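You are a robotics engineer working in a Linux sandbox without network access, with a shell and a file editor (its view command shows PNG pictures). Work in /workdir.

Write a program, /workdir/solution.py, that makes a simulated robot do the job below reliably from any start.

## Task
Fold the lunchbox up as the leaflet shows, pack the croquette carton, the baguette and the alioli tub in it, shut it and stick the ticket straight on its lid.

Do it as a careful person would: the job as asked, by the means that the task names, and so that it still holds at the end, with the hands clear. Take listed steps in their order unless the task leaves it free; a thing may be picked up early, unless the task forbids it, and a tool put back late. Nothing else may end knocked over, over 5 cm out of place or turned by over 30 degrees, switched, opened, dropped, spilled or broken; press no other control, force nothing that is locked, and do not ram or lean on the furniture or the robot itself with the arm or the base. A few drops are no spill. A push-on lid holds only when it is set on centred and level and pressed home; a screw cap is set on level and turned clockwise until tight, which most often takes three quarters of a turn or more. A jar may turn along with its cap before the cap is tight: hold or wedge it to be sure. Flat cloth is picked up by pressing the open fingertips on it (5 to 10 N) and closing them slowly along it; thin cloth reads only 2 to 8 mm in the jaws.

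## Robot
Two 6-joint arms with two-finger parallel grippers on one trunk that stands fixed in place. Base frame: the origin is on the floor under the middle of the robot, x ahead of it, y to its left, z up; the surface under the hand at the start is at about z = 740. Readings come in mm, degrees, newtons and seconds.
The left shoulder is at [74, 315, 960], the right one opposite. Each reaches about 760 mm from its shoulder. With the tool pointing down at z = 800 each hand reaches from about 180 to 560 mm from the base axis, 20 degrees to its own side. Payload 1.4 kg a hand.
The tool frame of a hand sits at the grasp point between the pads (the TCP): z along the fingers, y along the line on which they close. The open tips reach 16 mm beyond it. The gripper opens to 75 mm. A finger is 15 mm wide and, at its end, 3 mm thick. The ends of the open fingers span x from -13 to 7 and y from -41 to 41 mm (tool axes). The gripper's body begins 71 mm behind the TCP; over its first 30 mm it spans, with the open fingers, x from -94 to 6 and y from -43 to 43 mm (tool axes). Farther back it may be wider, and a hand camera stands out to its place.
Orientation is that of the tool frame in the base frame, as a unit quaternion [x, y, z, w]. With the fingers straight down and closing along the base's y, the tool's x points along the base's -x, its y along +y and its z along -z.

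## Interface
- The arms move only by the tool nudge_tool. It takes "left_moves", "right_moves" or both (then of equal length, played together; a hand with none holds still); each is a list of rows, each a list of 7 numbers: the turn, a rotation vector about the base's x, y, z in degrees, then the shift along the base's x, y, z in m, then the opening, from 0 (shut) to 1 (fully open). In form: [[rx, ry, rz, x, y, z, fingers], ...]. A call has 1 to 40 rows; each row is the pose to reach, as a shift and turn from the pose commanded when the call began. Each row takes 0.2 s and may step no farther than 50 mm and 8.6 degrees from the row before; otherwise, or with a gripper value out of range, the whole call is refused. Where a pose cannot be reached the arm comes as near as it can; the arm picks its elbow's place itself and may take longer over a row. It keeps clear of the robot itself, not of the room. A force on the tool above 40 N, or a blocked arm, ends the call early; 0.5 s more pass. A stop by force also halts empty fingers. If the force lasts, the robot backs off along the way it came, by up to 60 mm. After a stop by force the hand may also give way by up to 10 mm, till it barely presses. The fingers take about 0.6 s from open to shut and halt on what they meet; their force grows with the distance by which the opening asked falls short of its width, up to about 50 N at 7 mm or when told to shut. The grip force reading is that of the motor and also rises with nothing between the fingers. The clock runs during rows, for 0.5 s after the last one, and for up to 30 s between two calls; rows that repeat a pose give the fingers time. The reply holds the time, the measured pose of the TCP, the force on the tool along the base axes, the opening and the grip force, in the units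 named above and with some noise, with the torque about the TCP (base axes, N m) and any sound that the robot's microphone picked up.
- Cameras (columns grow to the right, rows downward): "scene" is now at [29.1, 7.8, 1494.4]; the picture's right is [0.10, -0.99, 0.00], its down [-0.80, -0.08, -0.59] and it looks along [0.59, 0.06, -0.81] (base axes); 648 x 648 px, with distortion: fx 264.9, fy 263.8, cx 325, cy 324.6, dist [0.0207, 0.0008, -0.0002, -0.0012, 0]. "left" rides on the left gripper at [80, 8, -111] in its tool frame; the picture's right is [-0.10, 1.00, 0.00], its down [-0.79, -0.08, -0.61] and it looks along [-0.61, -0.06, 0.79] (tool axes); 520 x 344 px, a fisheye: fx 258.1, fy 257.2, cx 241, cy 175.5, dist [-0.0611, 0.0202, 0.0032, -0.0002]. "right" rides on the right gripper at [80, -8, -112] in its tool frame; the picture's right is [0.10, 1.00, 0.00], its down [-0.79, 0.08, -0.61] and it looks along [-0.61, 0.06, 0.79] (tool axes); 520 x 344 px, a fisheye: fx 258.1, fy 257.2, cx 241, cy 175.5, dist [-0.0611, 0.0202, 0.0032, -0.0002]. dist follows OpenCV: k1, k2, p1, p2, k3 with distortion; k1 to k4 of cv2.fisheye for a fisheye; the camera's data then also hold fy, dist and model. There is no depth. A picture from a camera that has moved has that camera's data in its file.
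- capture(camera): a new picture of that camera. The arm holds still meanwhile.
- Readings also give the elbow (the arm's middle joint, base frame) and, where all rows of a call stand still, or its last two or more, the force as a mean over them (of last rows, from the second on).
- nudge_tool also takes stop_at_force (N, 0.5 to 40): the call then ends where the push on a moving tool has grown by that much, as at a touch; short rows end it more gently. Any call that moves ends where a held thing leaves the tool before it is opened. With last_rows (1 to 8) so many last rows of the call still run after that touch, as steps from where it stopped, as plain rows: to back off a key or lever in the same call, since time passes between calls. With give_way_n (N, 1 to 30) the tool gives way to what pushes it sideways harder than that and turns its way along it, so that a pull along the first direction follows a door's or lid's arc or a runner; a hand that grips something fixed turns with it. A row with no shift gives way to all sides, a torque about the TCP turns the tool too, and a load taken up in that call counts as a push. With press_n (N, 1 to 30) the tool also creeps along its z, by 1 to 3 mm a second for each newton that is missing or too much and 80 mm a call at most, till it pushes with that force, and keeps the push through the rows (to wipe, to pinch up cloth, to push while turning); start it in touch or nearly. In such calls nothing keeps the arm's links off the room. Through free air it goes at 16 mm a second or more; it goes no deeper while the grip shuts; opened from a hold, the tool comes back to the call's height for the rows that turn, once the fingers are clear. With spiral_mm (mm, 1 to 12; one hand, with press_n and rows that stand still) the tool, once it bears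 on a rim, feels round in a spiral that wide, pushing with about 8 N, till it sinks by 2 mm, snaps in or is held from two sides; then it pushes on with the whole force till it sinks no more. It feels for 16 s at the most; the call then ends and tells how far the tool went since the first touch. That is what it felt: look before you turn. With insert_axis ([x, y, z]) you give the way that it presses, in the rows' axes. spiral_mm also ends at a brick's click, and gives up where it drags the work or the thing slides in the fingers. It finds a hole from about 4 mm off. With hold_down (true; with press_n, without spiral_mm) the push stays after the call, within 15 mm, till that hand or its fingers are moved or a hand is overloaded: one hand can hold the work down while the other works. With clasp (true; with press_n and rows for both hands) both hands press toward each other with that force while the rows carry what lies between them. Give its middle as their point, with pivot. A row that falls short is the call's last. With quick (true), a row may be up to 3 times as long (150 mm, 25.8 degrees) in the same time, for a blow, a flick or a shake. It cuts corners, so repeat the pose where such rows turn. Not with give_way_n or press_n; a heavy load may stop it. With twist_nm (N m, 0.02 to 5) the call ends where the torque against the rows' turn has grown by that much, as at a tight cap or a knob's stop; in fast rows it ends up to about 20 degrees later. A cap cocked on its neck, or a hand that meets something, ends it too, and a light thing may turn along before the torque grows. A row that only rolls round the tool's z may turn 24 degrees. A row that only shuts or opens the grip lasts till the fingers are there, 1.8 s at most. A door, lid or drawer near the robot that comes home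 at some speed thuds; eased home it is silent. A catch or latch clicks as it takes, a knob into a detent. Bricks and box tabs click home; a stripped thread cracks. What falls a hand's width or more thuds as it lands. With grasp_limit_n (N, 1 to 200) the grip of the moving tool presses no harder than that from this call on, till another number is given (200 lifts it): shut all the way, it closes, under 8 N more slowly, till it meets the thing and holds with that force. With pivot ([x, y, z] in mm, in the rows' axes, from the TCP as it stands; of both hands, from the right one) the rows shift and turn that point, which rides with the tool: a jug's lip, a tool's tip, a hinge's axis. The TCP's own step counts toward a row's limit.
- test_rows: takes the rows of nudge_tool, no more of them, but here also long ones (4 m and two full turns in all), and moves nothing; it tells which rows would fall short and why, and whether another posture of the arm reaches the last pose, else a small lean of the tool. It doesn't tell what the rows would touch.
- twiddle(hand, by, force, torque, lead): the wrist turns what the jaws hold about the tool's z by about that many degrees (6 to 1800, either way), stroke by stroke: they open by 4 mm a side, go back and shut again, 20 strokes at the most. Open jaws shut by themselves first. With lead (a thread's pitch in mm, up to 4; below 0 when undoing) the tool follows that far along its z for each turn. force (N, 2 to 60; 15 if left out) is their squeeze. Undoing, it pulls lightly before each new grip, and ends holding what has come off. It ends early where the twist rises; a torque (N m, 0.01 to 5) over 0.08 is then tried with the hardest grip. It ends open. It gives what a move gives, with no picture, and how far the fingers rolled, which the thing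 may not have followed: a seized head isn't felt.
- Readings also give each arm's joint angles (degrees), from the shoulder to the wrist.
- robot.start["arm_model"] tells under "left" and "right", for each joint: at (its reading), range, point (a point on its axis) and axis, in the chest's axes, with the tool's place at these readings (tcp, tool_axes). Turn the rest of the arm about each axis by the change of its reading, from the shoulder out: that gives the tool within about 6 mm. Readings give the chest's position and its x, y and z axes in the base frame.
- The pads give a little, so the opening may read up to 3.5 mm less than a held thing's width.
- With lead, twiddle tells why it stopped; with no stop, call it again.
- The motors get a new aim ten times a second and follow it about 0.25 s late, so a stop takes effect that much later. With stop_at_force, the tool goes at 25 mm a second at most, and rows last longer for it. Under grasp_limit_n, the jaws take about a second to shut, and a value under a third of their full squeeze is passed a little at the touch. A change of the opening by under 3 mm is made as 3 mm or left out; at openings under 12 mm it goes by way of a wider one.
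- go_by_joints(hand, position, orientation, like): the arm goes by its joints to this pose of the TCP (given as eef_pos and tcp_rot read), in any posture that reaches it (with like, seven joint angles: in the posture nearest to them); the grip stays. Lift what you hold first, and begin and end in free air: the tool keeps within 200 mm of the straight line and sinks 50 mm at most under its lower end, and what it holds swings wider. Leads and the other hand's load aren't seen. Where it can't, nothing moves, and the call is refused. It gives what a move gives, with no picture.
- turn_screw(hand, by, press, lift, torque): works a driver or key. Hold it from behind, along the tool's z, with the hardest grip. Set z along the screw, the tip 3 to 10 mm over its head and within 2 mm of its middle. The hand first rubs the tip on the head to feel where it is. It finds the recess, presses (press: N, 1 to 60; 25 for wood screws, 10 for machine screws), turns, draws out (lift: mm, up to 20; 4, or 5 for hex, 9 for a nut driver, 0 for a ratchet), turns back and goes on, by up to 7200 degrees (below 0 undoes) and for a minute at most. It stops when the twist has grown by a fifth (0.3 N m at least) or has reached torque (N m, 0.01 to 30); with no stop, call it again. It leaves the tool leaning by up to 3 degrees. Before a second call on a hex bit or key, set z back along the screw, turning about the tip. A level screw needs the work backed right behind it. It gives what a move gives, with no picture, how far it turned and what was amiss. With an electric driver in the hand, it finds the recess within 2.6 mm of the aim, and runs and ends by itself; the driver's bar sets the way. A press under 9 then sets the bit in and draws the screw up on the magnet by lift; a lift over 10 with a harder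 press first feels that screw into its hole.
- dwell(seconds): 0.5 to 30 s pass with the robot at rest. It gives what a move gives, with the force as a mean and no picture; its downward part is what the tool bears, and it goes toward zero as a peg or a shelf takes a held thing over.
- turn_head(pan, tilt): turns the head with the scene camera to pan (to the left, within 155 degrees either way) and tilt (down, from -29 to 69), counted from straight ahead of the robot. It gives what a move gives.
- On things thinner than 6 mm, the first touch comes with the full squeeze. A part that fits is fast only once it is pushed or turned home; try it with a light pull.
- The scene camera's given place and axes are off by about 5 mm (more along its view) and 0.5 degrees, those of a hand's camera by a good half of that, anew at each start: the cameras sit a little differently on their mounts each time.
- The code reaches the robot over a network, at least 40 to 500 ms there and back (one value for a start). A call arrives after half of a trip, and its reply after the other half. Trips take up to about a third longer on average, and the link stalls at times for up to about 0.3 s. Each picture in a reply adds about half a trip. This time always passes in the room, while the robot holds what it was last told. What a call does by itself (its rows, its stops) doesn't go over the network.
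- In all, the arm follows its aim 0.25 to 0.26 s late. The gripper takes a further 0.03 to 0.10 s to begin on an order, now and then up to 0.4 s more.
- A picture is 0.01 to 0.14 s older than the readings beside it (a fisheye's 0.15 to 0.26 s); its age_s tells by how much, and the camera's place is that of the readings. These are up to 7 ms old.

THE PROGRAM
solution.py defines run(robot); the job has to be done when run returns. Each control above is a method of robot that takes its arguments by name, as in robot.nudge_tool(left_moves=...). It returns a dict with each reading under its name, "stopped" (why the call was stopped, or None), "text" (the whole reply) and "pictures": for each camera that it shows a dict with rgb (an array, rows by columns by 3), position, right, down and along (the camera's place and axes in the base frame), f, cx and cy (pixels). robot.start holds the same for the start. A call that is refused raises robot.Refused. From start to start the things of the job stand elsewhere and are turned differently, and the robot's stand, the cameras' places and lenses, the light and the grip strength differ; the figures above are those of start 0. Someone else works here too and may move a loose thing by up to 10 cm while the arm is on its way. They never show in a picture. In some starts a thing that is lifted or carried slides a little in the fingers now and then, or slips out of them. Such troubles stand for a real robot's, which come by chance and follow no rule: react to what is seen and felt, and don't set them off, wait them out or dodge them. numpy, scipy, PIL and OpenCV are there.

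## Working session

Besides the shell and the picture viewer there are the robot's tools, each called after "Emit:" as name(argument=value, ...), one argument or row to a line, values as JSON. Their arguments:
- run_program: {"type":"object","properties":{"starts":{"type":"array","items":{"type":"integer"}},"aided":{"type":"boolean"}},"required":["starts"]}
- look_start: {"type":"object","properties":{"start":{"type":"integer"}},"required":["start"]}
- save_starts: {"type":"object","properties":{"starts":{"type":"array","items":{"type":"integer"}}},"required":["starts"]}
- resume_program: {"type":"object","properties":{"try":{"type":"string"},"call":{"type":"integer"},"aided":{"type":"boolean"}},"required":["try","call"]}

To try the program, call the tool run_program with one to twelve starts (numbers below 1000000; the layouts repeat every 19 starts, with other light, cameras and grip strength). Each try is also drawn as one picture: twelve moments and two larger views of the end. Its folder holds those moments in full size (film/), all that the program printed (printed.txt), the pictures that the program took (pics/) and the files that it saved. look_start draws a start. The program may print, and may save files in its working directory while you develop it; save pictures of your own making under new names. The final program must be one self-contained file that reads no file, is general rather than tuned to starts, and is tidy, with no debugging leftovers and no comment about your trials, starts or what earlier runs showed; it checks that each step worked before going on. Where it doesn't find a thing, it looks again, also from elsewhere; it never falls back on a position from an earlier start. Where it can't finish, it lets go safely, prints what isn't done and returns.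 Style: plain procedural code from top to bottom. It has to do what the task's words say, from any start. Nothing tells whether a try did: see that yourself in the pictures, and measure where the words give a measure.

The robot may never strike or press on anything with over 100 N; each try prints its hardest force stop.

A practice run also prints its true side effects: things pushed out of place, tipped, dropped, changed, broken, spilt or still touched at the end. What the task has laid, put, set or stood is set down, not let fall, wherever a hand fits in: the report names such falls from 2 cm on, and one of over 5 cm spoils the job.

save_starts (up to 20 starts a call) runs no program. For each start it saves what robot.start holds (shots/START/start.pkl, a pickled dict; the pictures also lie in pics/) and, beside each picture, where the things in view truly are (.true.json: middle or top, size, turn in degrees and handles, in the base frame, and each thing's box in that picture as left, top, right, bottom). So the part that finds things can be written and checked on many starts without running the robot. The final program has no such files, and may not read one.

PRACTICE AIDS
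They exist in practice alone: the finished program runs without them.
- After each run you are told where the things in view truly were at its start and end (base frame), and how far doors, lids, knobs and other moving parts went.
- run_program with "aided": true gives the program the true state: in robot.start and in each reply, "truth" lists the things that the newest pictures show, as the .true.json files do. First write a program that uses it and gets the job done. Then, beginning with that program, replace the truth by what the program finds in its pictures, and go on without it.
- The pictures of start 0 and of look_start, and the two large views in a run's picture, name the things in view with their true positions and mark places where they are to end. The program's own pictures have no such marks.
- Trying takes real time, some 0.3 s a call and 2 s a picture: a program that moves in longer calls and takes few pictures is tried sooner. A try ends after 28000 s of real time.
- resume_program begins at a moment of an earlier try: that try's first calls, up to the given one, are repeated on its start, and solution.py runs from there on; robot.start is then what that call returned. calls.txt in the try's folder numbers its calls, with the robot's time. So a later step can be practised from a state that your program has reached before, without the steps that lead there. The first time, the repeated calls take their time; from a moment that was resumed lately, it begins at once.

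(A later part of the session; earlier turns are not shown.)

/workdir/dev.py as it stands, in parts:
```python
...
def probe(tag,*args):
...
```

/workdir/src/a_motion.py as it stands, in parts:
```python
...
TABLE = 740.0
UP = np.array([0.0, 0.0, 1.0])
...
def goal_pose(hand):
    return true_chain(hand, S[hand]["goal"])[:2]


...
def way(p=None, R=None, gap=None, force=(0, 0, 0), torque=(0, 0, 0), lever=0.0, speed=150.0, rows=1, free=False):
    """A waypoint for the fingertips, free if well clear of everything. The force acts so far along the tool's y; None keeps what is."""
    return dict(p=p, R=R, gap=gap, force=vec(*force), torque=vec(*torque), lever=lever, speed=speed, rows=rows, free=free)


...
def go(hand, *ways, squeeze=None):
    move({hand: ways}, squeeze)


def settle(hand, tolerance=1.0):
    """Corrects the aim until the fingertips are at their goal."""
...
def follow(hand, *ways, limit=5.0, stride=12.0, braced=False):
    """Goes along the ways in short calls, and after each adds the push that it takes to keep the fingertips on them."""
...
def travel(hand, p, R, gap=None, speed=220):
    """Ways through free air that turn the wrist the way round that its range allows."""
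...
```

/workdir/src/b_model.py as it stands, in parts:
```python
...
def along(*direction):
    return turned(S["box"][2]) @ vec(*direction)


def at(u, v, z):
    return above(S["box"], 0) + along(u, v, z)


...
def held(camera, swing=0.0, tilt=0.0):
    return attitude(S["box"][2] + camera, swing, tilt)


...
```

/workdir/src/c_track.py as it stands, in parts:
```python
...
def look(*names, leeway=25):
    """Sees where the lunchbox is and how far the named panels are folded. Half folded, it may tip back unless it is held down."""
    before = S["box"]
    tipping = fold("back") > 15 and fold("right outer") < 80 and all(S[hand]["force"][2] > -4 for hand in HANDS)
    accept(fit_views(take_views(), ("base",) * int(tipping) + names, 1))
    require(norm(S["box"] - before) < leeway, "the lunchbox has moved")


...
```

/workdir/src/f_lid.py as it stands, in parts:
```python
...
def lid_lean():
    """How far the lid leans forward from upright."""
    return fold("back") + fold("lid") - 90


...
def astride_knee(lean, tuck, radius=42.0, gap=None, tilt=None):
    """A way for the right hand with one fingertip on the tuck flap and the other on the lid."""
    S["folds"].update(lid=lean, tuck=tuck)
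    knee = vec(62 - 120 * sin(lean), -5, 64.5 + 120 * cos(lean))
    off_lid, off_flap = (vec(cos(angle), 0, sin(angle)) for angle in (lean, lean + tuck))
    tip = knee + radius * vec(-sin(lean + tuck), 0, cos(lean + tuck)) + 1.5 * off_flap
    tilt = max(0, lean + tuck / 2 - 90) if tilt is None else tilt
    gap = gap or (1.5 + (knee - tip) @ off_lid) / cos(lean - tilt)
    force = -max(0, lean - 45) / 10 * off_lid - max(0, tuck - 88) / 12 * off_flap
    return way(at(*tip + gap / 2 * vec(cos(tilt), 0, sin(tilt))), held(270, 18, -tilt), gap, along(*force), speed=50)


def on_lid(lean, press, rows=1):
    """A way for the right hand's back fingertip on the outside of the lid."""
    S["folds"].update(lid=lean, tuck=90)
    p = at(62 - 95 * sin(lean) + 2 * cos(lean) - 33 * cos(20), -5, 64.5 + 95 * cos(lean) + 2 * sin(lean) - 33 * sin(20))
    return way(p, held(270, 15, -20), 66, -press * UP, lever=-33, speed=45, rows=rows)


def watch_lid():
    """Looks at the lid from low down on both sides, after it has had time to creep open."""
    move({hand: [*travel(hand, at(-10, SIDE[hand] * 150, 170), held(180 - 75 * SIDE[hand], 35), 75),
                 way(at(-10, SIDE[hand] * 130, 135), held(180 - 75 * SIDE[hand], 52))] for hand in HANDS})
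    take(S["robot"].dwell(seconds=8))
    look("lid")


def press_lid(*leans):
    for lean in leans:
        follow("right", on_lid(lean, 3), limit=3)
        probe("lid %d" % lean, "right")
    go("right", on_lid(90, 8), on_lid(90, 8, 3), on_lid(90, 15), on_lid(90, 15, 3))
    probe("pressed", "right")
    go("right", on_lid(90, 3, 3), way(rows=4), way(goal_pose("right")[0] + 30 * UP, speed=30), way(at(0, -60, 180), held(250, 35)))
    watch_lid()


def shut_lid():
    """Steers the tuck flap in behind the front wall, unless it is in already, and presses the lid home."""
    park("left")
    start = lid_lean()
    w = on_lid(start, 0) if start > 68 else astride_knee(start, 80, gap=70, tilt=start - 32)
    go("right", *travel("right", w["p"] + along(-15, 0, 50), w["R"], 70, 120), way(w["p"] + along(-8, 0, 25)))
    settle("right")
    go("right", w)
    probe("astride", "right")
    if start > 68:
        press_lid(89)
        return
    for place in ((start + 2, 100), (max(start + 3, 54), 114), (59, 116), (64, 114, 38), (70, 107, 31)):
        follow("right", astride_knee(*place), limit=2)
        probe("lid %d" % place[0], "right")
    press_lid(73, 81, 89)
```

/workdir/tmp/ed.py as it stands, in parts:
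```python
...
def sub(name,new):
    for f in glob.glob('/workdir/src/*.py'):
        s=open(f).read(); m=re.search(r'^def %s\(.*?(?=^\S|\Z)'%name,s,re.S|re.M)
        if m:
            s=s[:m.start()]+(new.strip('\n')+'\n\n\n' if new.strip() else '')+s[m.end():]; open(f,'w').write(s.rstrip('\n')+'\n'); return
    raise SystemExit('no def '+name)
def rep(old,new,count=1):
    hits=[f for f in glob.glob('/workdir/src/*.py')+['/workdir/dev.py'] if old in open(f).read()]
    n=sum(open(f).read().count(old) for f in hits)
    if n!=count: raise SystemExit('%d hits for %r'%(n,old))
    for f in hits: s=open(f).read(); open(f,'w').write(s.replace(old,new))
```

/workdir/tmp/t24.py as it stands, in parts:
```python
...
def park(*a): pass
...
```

```bash
cd /workdir && cat src/e_pack.py; cat mk.py; cat tmp/lg.py; cat tmp/dry2.py
```

```text
# ---------------------------------------------------------------- the food

# The squeeze that each bears, how high the fingertips take it, its place in the box, and the hand's lean there.
FOODS = {"baguette": dict(squeeze=5, height=6.5, place=(32, -16), lean=17),
         "croquette carton": dict(squeeze=7.5, height=21, place=(-15, -30), lean=2),
         "alioli tub": dict(squeeze=7.5, height=30, place=(-14, 59), lean=5)}


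def from_shoulder(p):
    return norm(p[:2] - S["left"]["points"][0][:2])


def others_on_table(name):
    return [other for other in FOODS if other != name and other not in S["packed"]]


def room_around(name, rims):
    """How far the food lies from these rims and from the other food."""
    place = S["things"][name]
    cloud = block(-SIZES[name] / 2, SIZES[name] / 2, 9) @ turned(place[2]).T + above(place, 20)
    return min([distance_to(name, rims)] + [distance_to(other, cloud) for other in others_on_table(name)])


def lane(name):
    """Points on the way from the food to the left arm."""
    return np.linspace(above(S["things"][name], 20), vec(380, 300, TABLE + 20), 20)


def lies_in_box(name):
    return latched("left") and np.all(np.abs(in_box(above(S["things"][name], 0))[:2]) < (60, 95))


def fits(name, p, R, gap, margin=10):
    """Whether the left hand gets there with ease, and without touching the robot, the lunchbox or other food."""
    cloud, frames = (np.concatenate(hand_shapes(gap)) - TIP) @ R.T + p, panel_frames(S["box"], S["folds"])
    rims, spokes = box_rims(frames), ((p - 100 * R[:, 2], cloud), (p, cloud[(cloud - p) @ R[:, 2] > -20]))
    return (np.all((cloud[:, 0] > 200) | (cloud[:, 2] > 875)) and cloud[:, 2].min() > TABLE
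            and all(distance_to(other, cloud) > 3 for other in others_on_table(name))
            and all(first_hit(frames, hub, ends - hub)[0].min() > 1 for hub, ends in spokes)
            and np.all(norm(rims[rims[:, 2] > TABLE + 8, None] - cloud) > margin)
            and posture("left", p + (12, 0, 0), R) is not None and posture("left", p - 45 * R[:, 2] + 25 * UP, R) is not None)


def grasp_pose(name, bottom, camera, swing, lean=0):
    height = FOODS[name]["height"] + 4 * sin(swing) + 8 * abs(sin(lean))
    return bottom + turned(camera) @ vec(-9 * sin(swing), 0, height), attitude(camera, swing, lean)


def bottom_of(name):
    return above(S["things"][name], 3 * lies_in_box(name))


def plan_grasp(name):
    """The azimuth, swing, lean and gap with which the left hand can take the food, or None."""
    p, yaw, width = bottom_of(name), S["things"][name][2], SIZES[name][1]
    ahead, choices = bearing("left", p), [(0, 75, 10), (0, width + 14, 10), (0, width + 8, 3)]
    if lies_in_box(name):
        ahead, lean = S["box"][2] + 90, np.clip(9 + in_box(p)[0] / 2, -5, 17)
        choices = [(lean + more, width + room, 0) for room in (14, 10, 6) for more in (0, 5)]
    turns = [0, -30, 30, -60, 60, -90, 90] if name == "alioli tub" else sorted((wrapped(yaw + k - ahead) for k in (0, 180)), key=abs)
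    for lean, gap, margin in choices:
        for swing in (*range(12, 55, 6), 0):
            for turn in turns:
                if fits(name, *grasp_pose(name, p, ahead + turn, swing, lean), gap, margin):
                    return ahead + turn, swing, lean, gap
    return None


def plan_drag(name):
    """The poses with which the left fingertips draw the food, by its top, to where it can be taken, or None."""
    start, rims = S["things"][name], box_rims(panel_frames(S["box"], S["folds"]))
    camera, room = bearing("left", above(start, 0)), min(12, room_around(name, rims) - 2)
    touches = [(turned(camera) @ vec(ahead, 0, SIZES[name][2] + 2), swing) for ahead in (-7, 8, 20) for swing in range(24, 61, 4)]
    touches = [(touch, swing) for touch, swing in touches if fits(name, above(start, 0) + touch, attitude(camera, swing), 22)]
    goals = sorted((vec(x, y, start[2]) for x in (425, 385) for y in range(270, 471, 40)), key=lambda goal: norm(goal - start))
    for touch, swing in touches[:1]:
        for goal in goals:
            poses = []
            for k in np.linspace(0, 1, 9):
                S["things"][name] = start + (goal - start) * k
                pose = (above(S["things"][name], 0) + touch, attitude(camera, swing + (24 - swing) * k))
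                if room_around(name, rims) > room and fits(name, *pose, 22):
                    poses.append(pose)
            good = len(poses) == 9 and norm(goal - start) > 45 and plan_grasp(name)
            S["things"][name] = start
            if good:
                return poses
    return None


def drag(name, poses):
    (p, R), (end, R_end) = poses[0], poses[-1]
    go("left", *travel("left", above(p - 70 * R[:, 2], 130), R, 22), hover("left", p - 40 * R[:, 2] + 20 * UP, R, speed=100), squeeze=200)
    spot("left", name)
    go("left", way(p + 8 * UP, R, speed=50))
    settle("left", 2)
    go("left", way(p, speed=20), way(force=-2.5 * UP, rows=4))
    probe("on top", "left")
    go("left", *[way(*pose, force=unit(end - p) - 2.5 * UP, speed=80) for pose in poses[1:]], way(force=-2 * UP, rows=2))
    probe("dragged", "left")
    go("left", way(rows=2), way(end + 25 * UP, speed=50), hover("left", above(end, 130), R_end))


def get_at(name):
    """Plans a grasp of the food. If there is none, it first draws the food nearer or sets other food aside."""
    movable = others_on_table(name)
    for _ in range(6):
        find_things(name, *others_on_table(name))
        plan = plan_grasp(name)
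        if plan:
            return plan
        if lies_in_box(name):
            S["fallen"] = None
            raise Trouble("the " + name + " fell into the box, and the fingers do not fit beside it")
        poses = plan_drag(name)
        if poses:
            drag(name, poses)
            continue
        movable.sort(key=lambda other: distance_to(other, lane(name)))
        other = next((other for other in movable if plan_grasp(other) or plan_drag(other)), None)
        if not other:
            break
        movable.remove(other)
        set_aside(other)
    raise Trouble("the " + name + " is out of reach")


def shut_gently(name):
    """Closes the fingers softly until they meet the food, and only then squeezes as hard as it bears."""
    for _ in range(7):
        before = gap_of("left")
        go("left", way(gap=0, rows=4), squeeze=0.7 * FOODS[name]["squeeze"])
        if before - gap_of("left") < 1:
            break
    go("left", way(rows=2), squeeze=FOODS[name]["squeeze"])


def holds(name):
    return gap_of("left") > 0.55 * SIZES[name][1]


def pick(name):
    """Takes the food up in the left hand and tells the hand's swing."""
    camera, swing, lean, gap = get_at(name)
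    p, R = grasp_pose(name, bottom_of(name), camera, swing, lean)
    go("left", *travel("left", above(p - 60 * R[:, 2], 140), R, gap), way(p - 45 * R[:, 2] + 30 * UP, R), squeeze=200)
    yaw, on_table = S["things"][name][2], not lies_in_box(name)
    if on_table:
        spot("left", name)
    for back, speed in ((35, 60), (18, 40), (0, 30)):
        p, R = grasp_pose(name, bottom_of(name), camera + wrapped(S["things"][name][2] - yaw, 180), swing, lean)
        go("left", way(p - back * R[:, 2], R, speed=speed))
        if on_table:
            spot("left", name)
        probe("nearing", "left")
        require((tip_pose("left")[0] - goal_pose("left")[0])[2] < 8, "the hand met something on its way to the " + name)
        settle("left")
    shut_gently(name)
    probe("gripped", "left", S["last"]["left_grasp_force"])
    require(holds(name), "the fingers missed the " + name)
    S["left"].update(load=name, swing=swing)
    S["fallen"] = None
    if on_table:
        go("left", way(p + 25 * UP, speed=40), hover("left", p + 55 * UP - 25 * R[:, 2] * (1, 1, 0), R, speed=80))
    else:
        go("left", way(p + 25 * UP, speed=40), way(above(p, 110), speed=80), way(at(-15, 200, 110), held(90, swing), speed=130))
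    probe("lifted", "left")
    return swing


def check_hold():
    require(holds(S["left"]["load"]), "something slipped out of the fingers")


def carry(p, R):
    go("left", *travel("left", p, R, speed=130))
    check_hold()


def set_down(p, R, *via):
    settle("left", 1.5)
    probe("above", "left")
    follow("left", *[way(point, R, 0, speed=30) for point in (*via, p + UP)], limit=2, stride=18)
    probe("down", "left")
    check_hold()
    S["left"]["load"] = None
    go("left", way(gap=gap_of("left") + 6, rows=3), squeeze=200)
    go("left", way(p - 25 * R[:, 2], speed=30), way(p - 75 * R[:, 2], speed=80), way(above(p - 75 * R[:, 2], 130)))
    probe("left", "left")


def footprint():
    """The rims of the blank all along its way from where it lies to where it is folded."""
    boxes = [*np.linspace(S["box"], vec(325, 0, 0) + S["station"], 12), *np.linspace(vec(325, 0, 0), vec(405, 0, 0), 4) + S["station"]]
    return np.concatenate([box_rims(panel_frames(box, {"back": 35 * (k > 12)})) for k, box in enumerate(boxes)])


def free_place(name, swing):
    """A place near the left arm that is clear of the lunchbox, of the other food and, if it can be, of the lanes to that food."""
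    rims = box_rims(panel_frames(S["box"], S["folds"])) if fold("left outer") > 70 else footprint()
    best = (0, None)
    for y in range(260, 501, 20):
        for x in range(500, 319, -30):
            S["things"][name] = vec(x, y, 0)
            room = min(35, room_around(name, rims))
            score = room + 0.3 * min([125] + [distance_to(name, lane(other)) for other in others_on_table(name)])
            if room > 0 and score > best[0] and fits(name, *grasp_pose(name, vec(x, y, TABLE), 180, swing), 75):
                best = (score, vec(x, y, 0))
    require(best[0], "there is no room for the " + name)
    return best[1]


def put_on_table():
    name, swing = S["left"]["load"], S["left"]["swing"]
    S["things"][name] = free_place(name, swing)
    p, R = grasp_pose(name, above(S["things"][name], 0), 180, swing)
    carry(above(p, goal_pose("left")[0][2] - TABLE), R)
    set_down(p, R)


def set_aside(name):
    pick(name)
    put_on_table()


def in_the_way():
    rims = footprint()
    return sorted((name for name in FOODS if distance_to(name, rims) < 28), key=lambda name: from_shoulder(S["things"][name]))


def clear_table():
    """Chooses where to fold, clear of the robot and the feeder, and moves the food that lies there."""
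    find_things(*LOOKS)
    offsets = [(true_chain(hand, q)[0] - chain(hand, q)[0])[0] for hand in HANDS for q in [posture(hand, vec(350, 0, 760), attitude(180))]]
    for y in range(0, 41, 10):
        S["station"] = vec(max(offsets[0] - 2, offsets[1] - 10, -5), y, 0)
        if distance_to("feeder", box_rims(panel_frames(vec(400, 0, 0) + S["station"], {}))) > 40:
            break
    probe("station", S["station"], offsets)
    for _ in range(5):
        if in_the_way():
            set_aside(in_the_way()[0])
            find_things(*FOODS)


def pack(name):
    """Lowers the food into the box clear of the lid, and lays it in its place."""
    swing = pick(name)
    if swing > 30:
        put_on_table()
        swing = pick(name)
    height = FOODS[name]["height"] + 72 + SIZES[name][0] / 7
    go("left", hover("left", above(goal_pose("left")[0], height - 18), speed=100))
    carry(at(-15, 215, height), held(90, swing))
    look()
    u, v = FOODS[name]["place"]
    p, R = grasp_pose(name, at(u, v, 3), S["box"][2] + 90, swing, FOODS[name]["lean"])
    entry = p + along(min(0, 12 - u), 0, 0)
    go("left", *travel("left", above(entry, height), R, speed=160), way(), way(entry + 42 * UP, speed=110))
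    check_hold()
    set_down(p, R, entry + 14 * UP)
    go("left", way(at(-20, 200, 150)))
    look()


def is_packed(name):
    """Whether the food lies in its place. What fell into the box is not packed until it has been laid anew."""
    place = vec(*at(*FOODS[name]["place"], 0)[:2], S["box"][2] + 90)
    if name not in (*S["packed"], S["fallen"]) and find_thing(snap("scene"), name, place, 24, 15, 3)[0] > 1:
        S["packed"].append(name)
    return name in S["packed"]
import sys,glob,base64,pickle,argparse,re
p=argparse.ArgumentParser(); p.add_argument('--first',type=int,default=0); p.add_argument('--last',type=int,default=99); p.add_argument('--run'); p.add_argument('--cheat',default=''); p.add_argument('--trouble',type=int,default=99); p.add_argument('--final',action='store_true')
p.add_argument('--extra'); p.add_argument('--cached',action='store_true'); a=p.parse_args(); state=''; cals={}
if a.cached:
    import os,numpy as np
    if os.path.exists('data/calcache.pkl'): cals=pickle.load(open('data/calcache.pkl','rb'))
    for f in glob.glob('runs/*/ckpt_3.pkl'):
        c=pickle.load(open(f,'rb'))
        if 'left' not in c or 'calibrated' not in c['left']: continue
        k=c.get('key') or str(np.array(c['left']['at']).round(1).tolist())+str(round(next(v for v in pickle.load(open(f.replace('ckpt_3','data'),'rb'))['views'] if v['camera']=='left')['pic']['f'],1))
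        cals[k]=[c[h]['calibration'].round(3).tolist() for h in ('left','right')]
    pickle.dump(cals,open('data/calcache.pkl','wb'))
s=''.join(open(f).read() for f in sorted(glob.glob('src/*.py')))
if a.final: s=''.join(l for l in s.splitlines(True) if not l.lstrip().startswith('probe('))
else:
    if a.first:
        b=open('runs/%s/ckpt_%d.pkl'%(a.run,a.first),'rb').read(); state=base64.b64encode(b).decode(); print('resume',a.run,'call',pickle.loads(b)['calls'])
    s+=f'\nCALS={cals}\nFIRST,LAST,MAXTROUBLE,CHEAT,STATE={a.first},{a.last},{a.trouble},{a.cheat.split(",")},"{state}"\n'+open('dev.py').read()
s+=open(a.extra).read() if a.extra else ''
compile(s,'s','exec'); open('solution.py','w').write(s)
# usage: lg.py RUNGLOB steps(comma) [maxlines] [regex]
import sys,re,glob
steps=[int(s) for s in sys.argv[2].split(',')] if sys.argv[2]!='-' else range(99); mx=int(sys.argv[3]) if len(sys.argv)>3 else 40; rx=sys.argv[4] if len(sys.argv)>4 else ''
for f in sorted(glob.glob('runs/%s/log.txt'%sys.argv[1])):
    print('##',f.split('/')[1]); step=-1; old={}; n=0
    for l in open(f):
        l=l.rstrip()
        if l.startswith('====='): step=int(l.split()[1]); n=0; 
        if rx and not re.search(rx,l) and not l.startswith('!!'): continue
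        if step not in steps: continue
        new={k:int(v) for k,v in re.findall(r'(\w+)=(-?\d+)',l)}
        l=re.sub(r' ?\w+=-?\d+','',l); ch=[]
        for k,v in new.items():
            if abs(old.get(k,999)-v)>2: ch.append('%s%d'%(k,v)); old[k]=v
        if new:
            for k in list(old):
                if k not in new: ch.append(k+'.'); del old[k]
        l=re.sub(r' \d+\.\ds$','',l); l=re.sub(r'(#\d+) t\d+',r'\1',l)
        l=re.sub(r'\[([-\d. ]+)\]',lambda m:'['+','.join('%d'%round(float(x)) for x in m.group(1).split())+']',l)
        l=l.replace('moved [0,0,0]','').replace('| [0,0,0]','|').replace(' e [','e[').replace(' F [','F[')
        n+=1
        if n<=mx: print(re.sub(' +',' ',l).strip(),*ch)
# python3 tmp/dry2.py LAYOUTS CAL [limit] : offline reach / clearance check
import pickle,types,glob,sys
from scipy.spatial import cKDTree
L2={'__name__':'x'}; exec(open('tmp/lay2.py').read(),L2)
for f in sorted(glob.glob('src/*.py')): exec(compile(open(f).read(),f,'exec'))
A=np.array; np.set_printoptions(precision=1,suppress=True,linewidth=200)
src=open('tmp/v1/dry.py').read(); exec(src[src.index('def hand_points'):src.index('REPORT={}')])
import functools; hand_points=functools.lru_cache(None)(hand_points)
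REPORT={}; QR={}; PANELCHECK='-p' in sys.argv
def note(key,d,*info):
    if d<REPORT.get(key,(1e9,))[0]: REPORT[key]=(d,info)
def check_row(st,folds,moving):
    C={}
    for h,(q,gap,aim) in st.items():
        p,R=true_chain(h,q)[:2]; P,L=hand_points(round(gap),h); W=P@R.T+p; tip=in_box(p).round(); C[h]=(W,L,tip)
        if h not in moving: continue
        lo,hi=QR.get(h,(q,q)); QR[h]=(np.minimum(lo,q),np.maximum(hi,q))
        pc,Rc=chain(h,aim)[:2]; Wc=(P+TIP)@Rc.T+pc
        d=np.hypot(np.maximum(Wc[:,0]-160,0),np.maximum(np.maximum(780-Wc[:,2],Wc[:,2]-865),0)); i=d.argmin(); note((h,'PLATE'),d[i]-12,L[i],tip)
        m=L!='tip'; i=np.where(m)[0][W[m,2].argmin()]; note((h,'table'),W[i,2]-740+5,L[i],tip)
        for n in S['things']:
            if n not in S['packed'] and n!='ticket': 
                m2=(L!='tip')&(L!='finger') if n==S.get('target') else L!=''
                note((h,n),distance_to(n,W[m2]),tip)
        if PANELCHECK:
            for (n,Pn),(R,t) in zip(PANELS.items(),panel_frames(S['box'],folds)):
                d=slab_dist((W[m]-t)@R,A(Pn[3])); i=d.argmin(); note((h,n),d[i],L[m][i],tip)
    if norm(C['left'][2]-C['right'][2])<400:
        d,i=cKDTree(C['left'][0]).query(C['right'][0]); j=d.argmin(); note(('both','HANDS'),d[j],C['right'][1][j],C['left'][1][i[j]],C['left'][2],C['right'][2])
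        note(('both','LIMIT'),arm_gap(st['left'][2],st['right'][2])-10,C['left'][2],C['right'][2])
_way=way
def way(*a,**k):
    w=_way(*a,**k); w['folds']=dict(S['folds']); return w
def move(ways,squeeze=None):
    rows={}; S['braced']={}
    for h,ws in ways.items():
        rows[h]=[]; prev=dict(S['shown'])
        for w in ws:
            st=trace(h,[w]); aims=compensate(h,st)
            if w['p'] is not None: note((h,'MISS'),9-norm(true_chain(h,st[-1][0])[0]-w['p']),in_box(w['p']).round())
            for k,s in enumerate(st): rows[h].append((s[0],s[1],aims[k][0],{n:prev.get(n,0)+(v-prev.get(n,0))*(k+1)/len(st) for n,v in w['folds'].items()}))
            S[h].update(goal=st[-1][0],q=st[-1][0],gap=st[-1][1],force=st[-1][2],aim=aims[-1][0]); prev=w['folds']
    n=max(len(r) for r in rows.values()); S['t']+=0.2*n+0.9
    for i in range(n):
        f=max(rows.values(),key=len)[i][3]
        check_row({h:(rows[h][min(i,len(rows[h])-1)][:3] if h in rows else (S[h]['q'],S[h]['gap'],S[h]['aim'])) for h in HANDS},f,rows)
    S['shown']=f
def settle(*a,**k): S['t']+=1.5
def relax(h): S[h]['force']=np.zeros(6)
def probe(tag,*a):
    if tag=='dragged':
        p=S['things'][S['target']]; g,R=goal_pose('left'); NOTES.append('drag %s %s'%(S['target'][:3],p.round().astype(int))); p[:2]=(g+10*unit(R[:,2]*[1,1,0]))[:2]
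    if tag=='down' and goal_pose('left')[0][1]>200: NOTES.append('%s sw%d>%s'%(S['left']['load'][:3],S['left']['swing'],goal_pose('left')[0][:2].round().astype(int)))
def look(*a,**k): pass
def spot(hand,name): S['target']=name
def ticket_in_hand(): return 0,0
def aim_anew(h): pass
def take(r): pass
def find_things(*a): park(*HANDS)
def gap_of(h):
    import inspect; f=inspect.currentframe().f_back.f_code.co_name
    return dict(grip_card=2,hold_walls=2,pinch_front_wall=68,crease_front_wall=50,latch_side=8,holds=45,set_down=45,crease_tuck=2).get(f,S[h]['gap'])
CALS={(int(f.split('start')[1].split('/')[0]),h):c[h]['calibration'] for f in glob.glob('runs/0[89]*/ckpt_3.pkl')+glob.glob('runs/1*/ckpt_3.pkl') for c in [pickle.load(open(f,'rb'))] for h in HANDS}
def dry(n,cal,lim,only=None,jig=None):
    global NOTES
    S.clear(); setup(types.SimpleNamespace(start=pickle.load(open(f'shots/{cal%19}/start.pkl','rb')),dwell=lambda **k:None))
    for h in HANDS: S[h]['calibration']=CALS[cal,h]
    T=L2['things'](n); S.update(box=vec(*T['lunchbox']['centre'][:2],T['lunchbox']['yaw']+90),shown={},t=0,attempt=0)
    for k in SIZES: t=T['label feeder' if k=='feeder' else k]; S['things'][k]=vec(*t['centre'][:2],t['yaw']+90*(k in('ticket','feeder')))
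    if jig: jig()
    park(*HANDS); REPORT.clear()
    for i,(task,step,args,done) in list(enumerate(STEPS))[3:]:
        NOTES=[]
        if only and i not in only:
            if i==13: S['folds']={k:90 for k in PANELS if k not in('base','lid','tuck') and 'wing' not in k}; S['box']=vec(398+S['station'][0],0,0); S['shown']=dict(S['folds'])
            if i==19: S['folds']={k:90 for k in PANELS if k!='base'}
            continue
        try: step(*args)
        except Trouble as e: NOTES.append('TROUBLE %s'%e)
        if i in(14,15,16): S['packed'].append(args[0]); S['left']['load']=None
        if i==6: S['folds']['back']=35
        if i==7: S['folds']['front']=71
        out=NOTES+['%s %s %.0f %s'%(k[0][0],k[1],d,' '.join(map(str,info))) for k,(d,info) in REPORT.items() if d<lim]
        if out: print(f'L{n} s{i} t{S["t"]:.0f}',' | '.join(out))
        REPORT.clear(); QR.clear()
if __name__=='__main__':
    for n in eval(sys.argv[1]): dry(n,int(sys.argv[2]),float(sys.argv[3]),eval(sys.argv[4]) if len(sys.argv)>4 and sys.argv[4]!='-p' else None)
```

```bash
cd /workdir && python3 tmp/lg.py '096_start30' 17,18,19 60; python3 tmp/lg.py '096_start33' 19 60
```

```text
## 096_start30
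===== 17 fold the lid's flaps #793
look e80 #799 [408,0,0] q0.94 | ERR [-1,-1,0] LI87 LT93 RI87 RT93
in box bag[34,-18] y1 z18 t0 cro[-14,-28] y0 z19 t0 ali[-9,57] y11 z25 t0
gripped #810 l [63,79,110]e[0,0,0] r1F[-1,0,1] g 2.3 | [1,1,0] RI.
wing 0 #816 r [68,-124,131]e[3,-2,-1] r0F[3,0,-1] g 0.0 | [1,1,0] RI86 RW6
wing 25 #818 r [51,-121,131]e[0,0,0] r1F[4,-2,-1] g 0.0 | [0,2,-1] RW22
wing 50 #820 r [47,-114,132]e[-2,0,0] r1F[5,-5,0] g 17.7 | [-1,2,-2] LW3 RW49
wing 75 #823 r [53,-99,135]e[0,3,3] r1F[0,-3,0] g 44.4 | [0,1,-1] RW83
wing 100 #825 r [56,-86,136]e[4,2,4] r2F[0,-3,0] g 44.4 | [0,0,-1] RW110 RI.
wing 125 #827 r [58,-75,135]e[6,-2,3] r3F[0,-4,0] g 37.7 | [1,0,-1] RI86 RW134
wing 148 #829 r [53,-65,130]e[0,-3,-2] r1F[-2,-3,2] g 22.9 | [1,0,0] RW147 LW.
opened #831 r [37,-68,130]e[1,-2,-2] r1F[4,0,0] g 74.5 | [1,0,0] RW82
look e81 #836 [409,0,0] moved [1,0,0] q0.89 | ERR [0,0,0] lid2
in box bag[34,-17] y1 z18 t0 cro[-15,-28] y-1 z19 t0 ali[-9,57] y11 z25 t0
gripped #842 r [63,11,200]e[2,1,-1] r1F[-1,0,0] g 2.0 | [0,0,-1] RI. lid.
rolled #843 r [44,12,186]e[-1,2,-1] r1F[0,1,0] g 2.0 | [2,3,0] tuck79
push 70 #846 r [17,11,178]e[-2,1,-6] r2F[0,0,5] g 30.2 | [1,2,0] tuck76
push 95 #848 r [18,7,159]e[1,-3,-8] r2F[0,1,6] g 30.4 | [1,1,0] tuck105
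push 115 #850 r [21,7,153]e[1,-3,1] r1F[-2,1,7] g 30.4 | [0,1,0] tuck115
push 130 #851 r [27,6,145]e[1,-4,1] r1F[-5,-1,5] g 30.2 | [0,1,0] tuck132
push 142 #852 r [36,6,138]e[3,-4,0] r1F[-5,-2,5] g 30.2 | [-1,1,0] tuck151
handle #853 r [30,16,183]e[-10,6,-5] r2F[-4,0,9] g 2.0 | [6,5,2] LW-2 tuck82
opened #855 l [35,86,107]e[0,1,-3] r1F[4,2,-2] g 74.8 | [6,5,2] LW.
wing 0 #864 l [65,123,109]e[2,1,-1] r0F[3,0,0] g 0.0 | [6,5,2] LW14
wing 25 #866 l [53,121,110]e[3,1,0] r1F[8,2,0] g 0.0 | [6,5,2] LW30 lid-3
wing 50 #868 l [43,112,109]e[-4,-2,-1] r2F[4,3,0] g 17.4 | [6,5,2] LW70
wing 75 #871 l [49,100,111]e[-3,-2,1] r1F[-2,2,-1] g 44.7 | [6,5,2] LW91
wing 100 #873 l [58,92,112]e[7,4,2] r2F[-1,2,-1] g 44.7 | [6,5,2] LW107
wing 125 #875 l [55,71,110]e[4,-3,0] r2F[2,1,-1] g 37.7 | [6,5,2] LW135
wing 148 #877 l [56,68,109]e[4,6,-1] r1F[3,3,0] g 22.9 | [6,5,2] LW149
opened #879 l [35,69,109]e[0,0,-1] r1F[4,0,-2] g 74.8 | [6,5,2] LW83
look e82 #883 [414,5,2] moved [5,5,2] q0.91 | ERR [-1,0,0] tuck-4 RI87 lid.
in box cro[-15,-29] y-0 z19 t0 ali[-10,57] y11 z25 t0
look e83 #889 [413,4,2] moved [-1,0,0] q0.91 | ERR [-1,0,0]
in box bag[34,-18] y1 z18 t0 cro[-14,-29] y0 z19 t0 ali[-9,57] y11 z25 t0
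===== 18 crease the lid #889
lid 12 #897 r [50,2,175]e[-5,2,-6] r2F[1,-1,6] g 0.0 | [2,0,0] lid10 RI.
lid 25 #899 r [30,1,170]e[1,1,-2] r0F[2,1,5] g 0.0 | [2,0,0] lid20
lid 40 #901 r [7,0,161]e[5,0,5] r1F[3,1,5] g 0.0 | [-1,-1,-1] lid30 RW85
lid 60 #904 r [-27,-2,118]e[-2,-2,-6] r2F[0,1,4] g 0.0 | [2,-2,1] LW88 lid59 RW88 tuck79
lid 81 #907 r [-40,-3,81]e[0,-3,-3] r1F[1,1,4] g 0.0 | [2,-2,1] lid81 RI86 tuck75 LI.
look e84 #912 [414,2,3] moved [1,-2,1] q0.85 | ERR [-2,0,0] left wing-4 right wing-5 LI87 LW84 lid48 RW83
in box bag[35,-18] y1 z18 t0 cro[-14,-28] y-0 z19 t0 ali[-9,57] y11 z25 t0
===== 19 shut the lid #912
astride #917 r [-31,-9,128]e[-4,-4,-2] r1F[-1,0,2] g 69.6 | [2,0,0] LW88 RW88
lid 49 #920 r [-24,-6,115]e[0,-1,3] r1F[-2,-1,0] g 56.5 | [3,1,0] tuck93
lid 54 #922 r [-20,-5,102]e[3,0,-1] r1F[0,1,0] g 47.8 | [13,2,0] lid59 tuck100
lid 59 #923 r [-24,-4,96]e[2,2,1] r0F[0,0,2] g 46.1 | [15,2,0] lid62
lid 64 #924 r [-27,-2,92]e[3,2,1] r1F[2,1,2] g 43.8 | [15,3,0] lid65 tuck105
lid 70 #925 r [-44,-6,79]e[-6,-1,-6] r2F[3,2,1] g 38.9 | [3,-2,-4] lid74 tuck102
lid 73 #928 r [-62,-10,81]e[-3,-5,-2] r1F[-2,-2,0] g 66.1 | [3,-2,-4]
lid 81 #930 r [-60,-2,71]e[3,3,1] r1F[0,-1,3] g 66.1 | [3,-2,-4] lid78 tuck99
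lid 89 #932 r [-61,-1,58]e[3,4,1] r1F[0,0,4] g 66.1 | [3,-2,-4] lid87 tuck93
pressed #933 r [-72,-6,47]e[-8,-1,-8] r2F[0,0,15] g 66.7 | [1,-3,-3] lid91 tuck89
look e85 #940 [414,-1,0] moved [0,-3,-3] q0.93 | ERR [-1,0,0] right wing-6 left wing-5 LW84 RW83
in box cro[-17,-28] y-1 z19 t0
## 096_start33
===== 19 shut the lid #836
astride #843 r [-31,-8,126]e[-4,-3,-4] r1F[-1,0,3] g 70.1 | LI86 LT93 LW88 lid47 RI86 RT93 RW88 tuck80
lid 50 #846 r [-25,-6,114]e[-1,-1,3] r1F[-3,-2,0] g 56.0 | [2,0,0] lid50 tuck95
lid 54 #848 r [-18,-4,104]e[5,1,2] r1F[1,1,1] g 48.3 | [14,2,0] lid57 tuck102
lid 59 #849 r [-23,-4,96]e[2,1,1] r1F[0,1,2] g 46.4 | [15,2,0] lid62
lid 64 #850 r [-26,-4,92]e[4,1,2] r0F[1,0,1] g 43.5 | [13,2,0]
lid 70 #851 r [-46,-7,77]e[-9,-2,-8] r3F[3,1,2] g 37.8 | [2,-2,-4] lid76
lid 73 #854 r [-59,-6,83]e[1,-1,0] r0F[-2,-1,0] g 65.9 | [2,-2,-4]
lid 81 #856 r [-62,-4,74]e[1,1,4] r1F[0,0,1] g 65.9 | [2,-2,-4]
lid 89 #858 r [-64,-4,55]e[0,1,-2] r1F[1,0,4] g 65.9 | [2,-2,-4] lid89 tuck90
pressed #859 r [-68,-7,49]e[-4,-2,-6] r2F[1,-1,17] g 66.2 | [1,-3,-4]
look e74 #866 [401,-2,-3] moved [1,-3,-4] q0.95 | ERR [0,0,0] right wing-4 left wing-5 LW84 RW85
in box cro[-19,-33] y-0 z19 t0
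```

```bash
cd /workdir && cat tmp/ed.py && cat > tmp/e1.py <<'EOF'
exec(open('tmp/ed.py').read())
sub('press_lid','''def come_onto_lid(w):
    go("right", *travel("right", w["p"] + along(-15, 0, 50), w["R"], 70, 120), way(w["p"] + along(-8, 0, 25)))
    settle("right")
    go("right", w)
    probe("astride", "right")


def back_box():
    """Sets the left fingers against the back wall, so that the lunchbox cannot slide away."""
    go("left", *travel("left", at(95, 150, 150), held(90, 35, -10), 0), way(at(92, 0, 90)), way(at(84, 0, 48), speed=80), squeeze=200)
    settle("left")
    go("left", way(at(66, 0, 48), force=along(-1.5, 0, 0), speed=25), way(rows=2))
    probe("backed", "left")
    look("lid")


def tuck_in():
    """Steers the tuck flap in behind the front wall."""
    back_box()
    start = lid_lean()
    come_onto_lid(astride_knee(start, 80, gap=70, tilt=start - 32))
    for place in ((start + 2, 100), (max(start + 3, 54), 113), (59, 115), (64, 113, 38), (70, 107, 31)):
        follow("right", astride_knee(*place), limit=2, braced=True)
        probe("lid %d" % place[0], "right", "left")
    for lean in (73, 81):
        follow("right", on_lid(lean, 3), limit=3)
        probe("lid %d" % lean, "right")
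''')
sub('shut_lid','''def shut_lid():
    """Presses the lid home, after tucking its flap in unless that is in already."""
    if lid_lean() < 68:
        tuck_in()
    else:
        park("left")
        come_onto_lid(on_lid(lid_lean(), 0))
    follow("right", on_lid(89, 3), limit=3)
    probe("lid 89", "right")
    go("right", on_lid(90, 8), on_lid(90, 8, 3), on_lid(90, 15), on_lid(90, 15, 3))
    probe("pressed", "right")
    go("right", on_lid(90, 3, 3), way(rows=4), way(goal_pose("right")[0] + 30 * UP, speed=30), way(at(0, -60, 180), held(250, 35)))
    if goal_pose("left")[0][2] < TABLE + 100:
        go("left", way(at(84, 0, 60), speed=50), way(at(84, 20, 130)))
    watch_lid()
''')
rep('max(0, tuck - 88) / 12','max(0, tuck - 84) / 10')
EOF
python3 tmp/e1.py && git -C /workdir status 2>/dev/null | head -3; sed -n '/^def on_lid/,$p' src/f_lid.py | head -80
```

```text
import re,glob
def sub(name,new):
    for f in glob.glob('/workdir/src/*.py'):
        s=open(f).read(); m=re.search(r'^def %s\(.*?(?=^\S|\Z)'%name,s,re.S|re.M)
        if m:
            s=s[:m.start()]+(new.strip('\n')+'\n\n\n' if new.strip() else '')+s[m.end():]; open(f,'w').write(s.rstrip('\n')+'\n'); return
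    raise SystemExit('no def '+name)
def rep(old,new,count=1):
    hits=[f for f in glob.glob('/workdir/src/*.py')+['/workdir/dev.py'] if old in open(f).read()]
    n=sum(open(f).read().count(old) for f in hits)
    if n!=count: raise SystemExit('%d hits for %r'%(n,old))
    for f in hits: s=open(f).read(); open(f,'w').write(s.replace(old,new))
def on_lid(lean, press, rows=1):
    """A way for the right hand's back fingertip on the outside of the lid."""
    S["folds"].update(lid=lean, tuck=90)
    p = at(62 - 95 * sin(lean) + 2 * cos(lean) - 33 * cos(20), -5, 64.5 + 95 * cos(lean) + 2 * sin(lean) - 33 * sin(20))
    return way(p, held(270, 15, -20), 66, -press * UP, lever=-33, speed=45, rows=rows)


def watch_lid():
    """Looks at the lid from low down on both sides, after it has had time to creep open."""
    move({hand: [*travel(hand, at(-10, SIDE[hand] * 150, 170), held(180 - 75 * SIDE[hand], 35), 75),
                 way(at(-10, SIDE[hand] * 130, 135), held(180 - 75 * SIDE[hand], 52))] for hand in HANDS})
    take(S["robot"].dwell(seconds=8))
    look("lid")


def come_onto_lid(w):
    go("right", *travel("right", w["p"] + along(-15, 0, 50), w["R"], 70, 120), way(w["p"] + along(-8, 0, 25)))
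    settle("right")
    go("right", w)
    probe("astride", "right")


def back_box():
    """Sets the left fingers against the back wall, so that the lunchbox cannot slide away."""
    go("left", *travel("left", at(95, 150, 150), held(90, 35, -10), 0), way(at(92, 0, 90)), way(at(84, 0, 48), speed=80), squeeze=200)
    settle("left")
    go("left", way(at(66, 0, 48), force=along(-1.5, 0, 0), speed=25), way(rows=2))
    probe("backed", "left")
    look("lid")


def tuck_in():
    """Steers the tuck flap in behind the front wall."""
    back_box()
    start = lid_lean()
    come_onto_lid(astride_knee(start, 80, gap=70, tilt=start - 32))
    for place in ((start + 2, 100), (max(start + 3, 54), 113), (59, 115), (64, 113, 38), (70, 107, 31)):
        follow("right", astride_knee(*place), limit=2, braced=True)
        probe("lid %d" % place[0], "right", "left")
    for lean in (73, 81):
        follow("right", on_lid(lean, 3), limit=3)
        probe("lid %d" % lean, "right")


def shut_lid():
    """Presses the lid home, after tucking its flap in unless that is in already."""
    if lid_lean() < 68:
        tuck_in()
    else:
        park("left")
        come_onto_lid(on_lid(lid_lean(), 0))
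    follow("right", on_lid(89, 3), limit=3)
    probe("lid 89", "right")
    go("right", on_lid(90, 8), on_lid(90, 8, 3), on_lid(90, 15), on_lid(90, 15, 3))
    probe("pressed", "right")
    go("right", on_lid(90, 3, 3), way(rows=4), way(goal_pose("right")[0] + 30 * UP, speed=30), way(at(0, -60, 180), held(250, 35)))
    if goal_pose("left")[0][2] < TABLE + 100:
        go("left", way(at(84, 0, 60), speed=50), way(at(84, 20, 130)))
    watch_lid()
```

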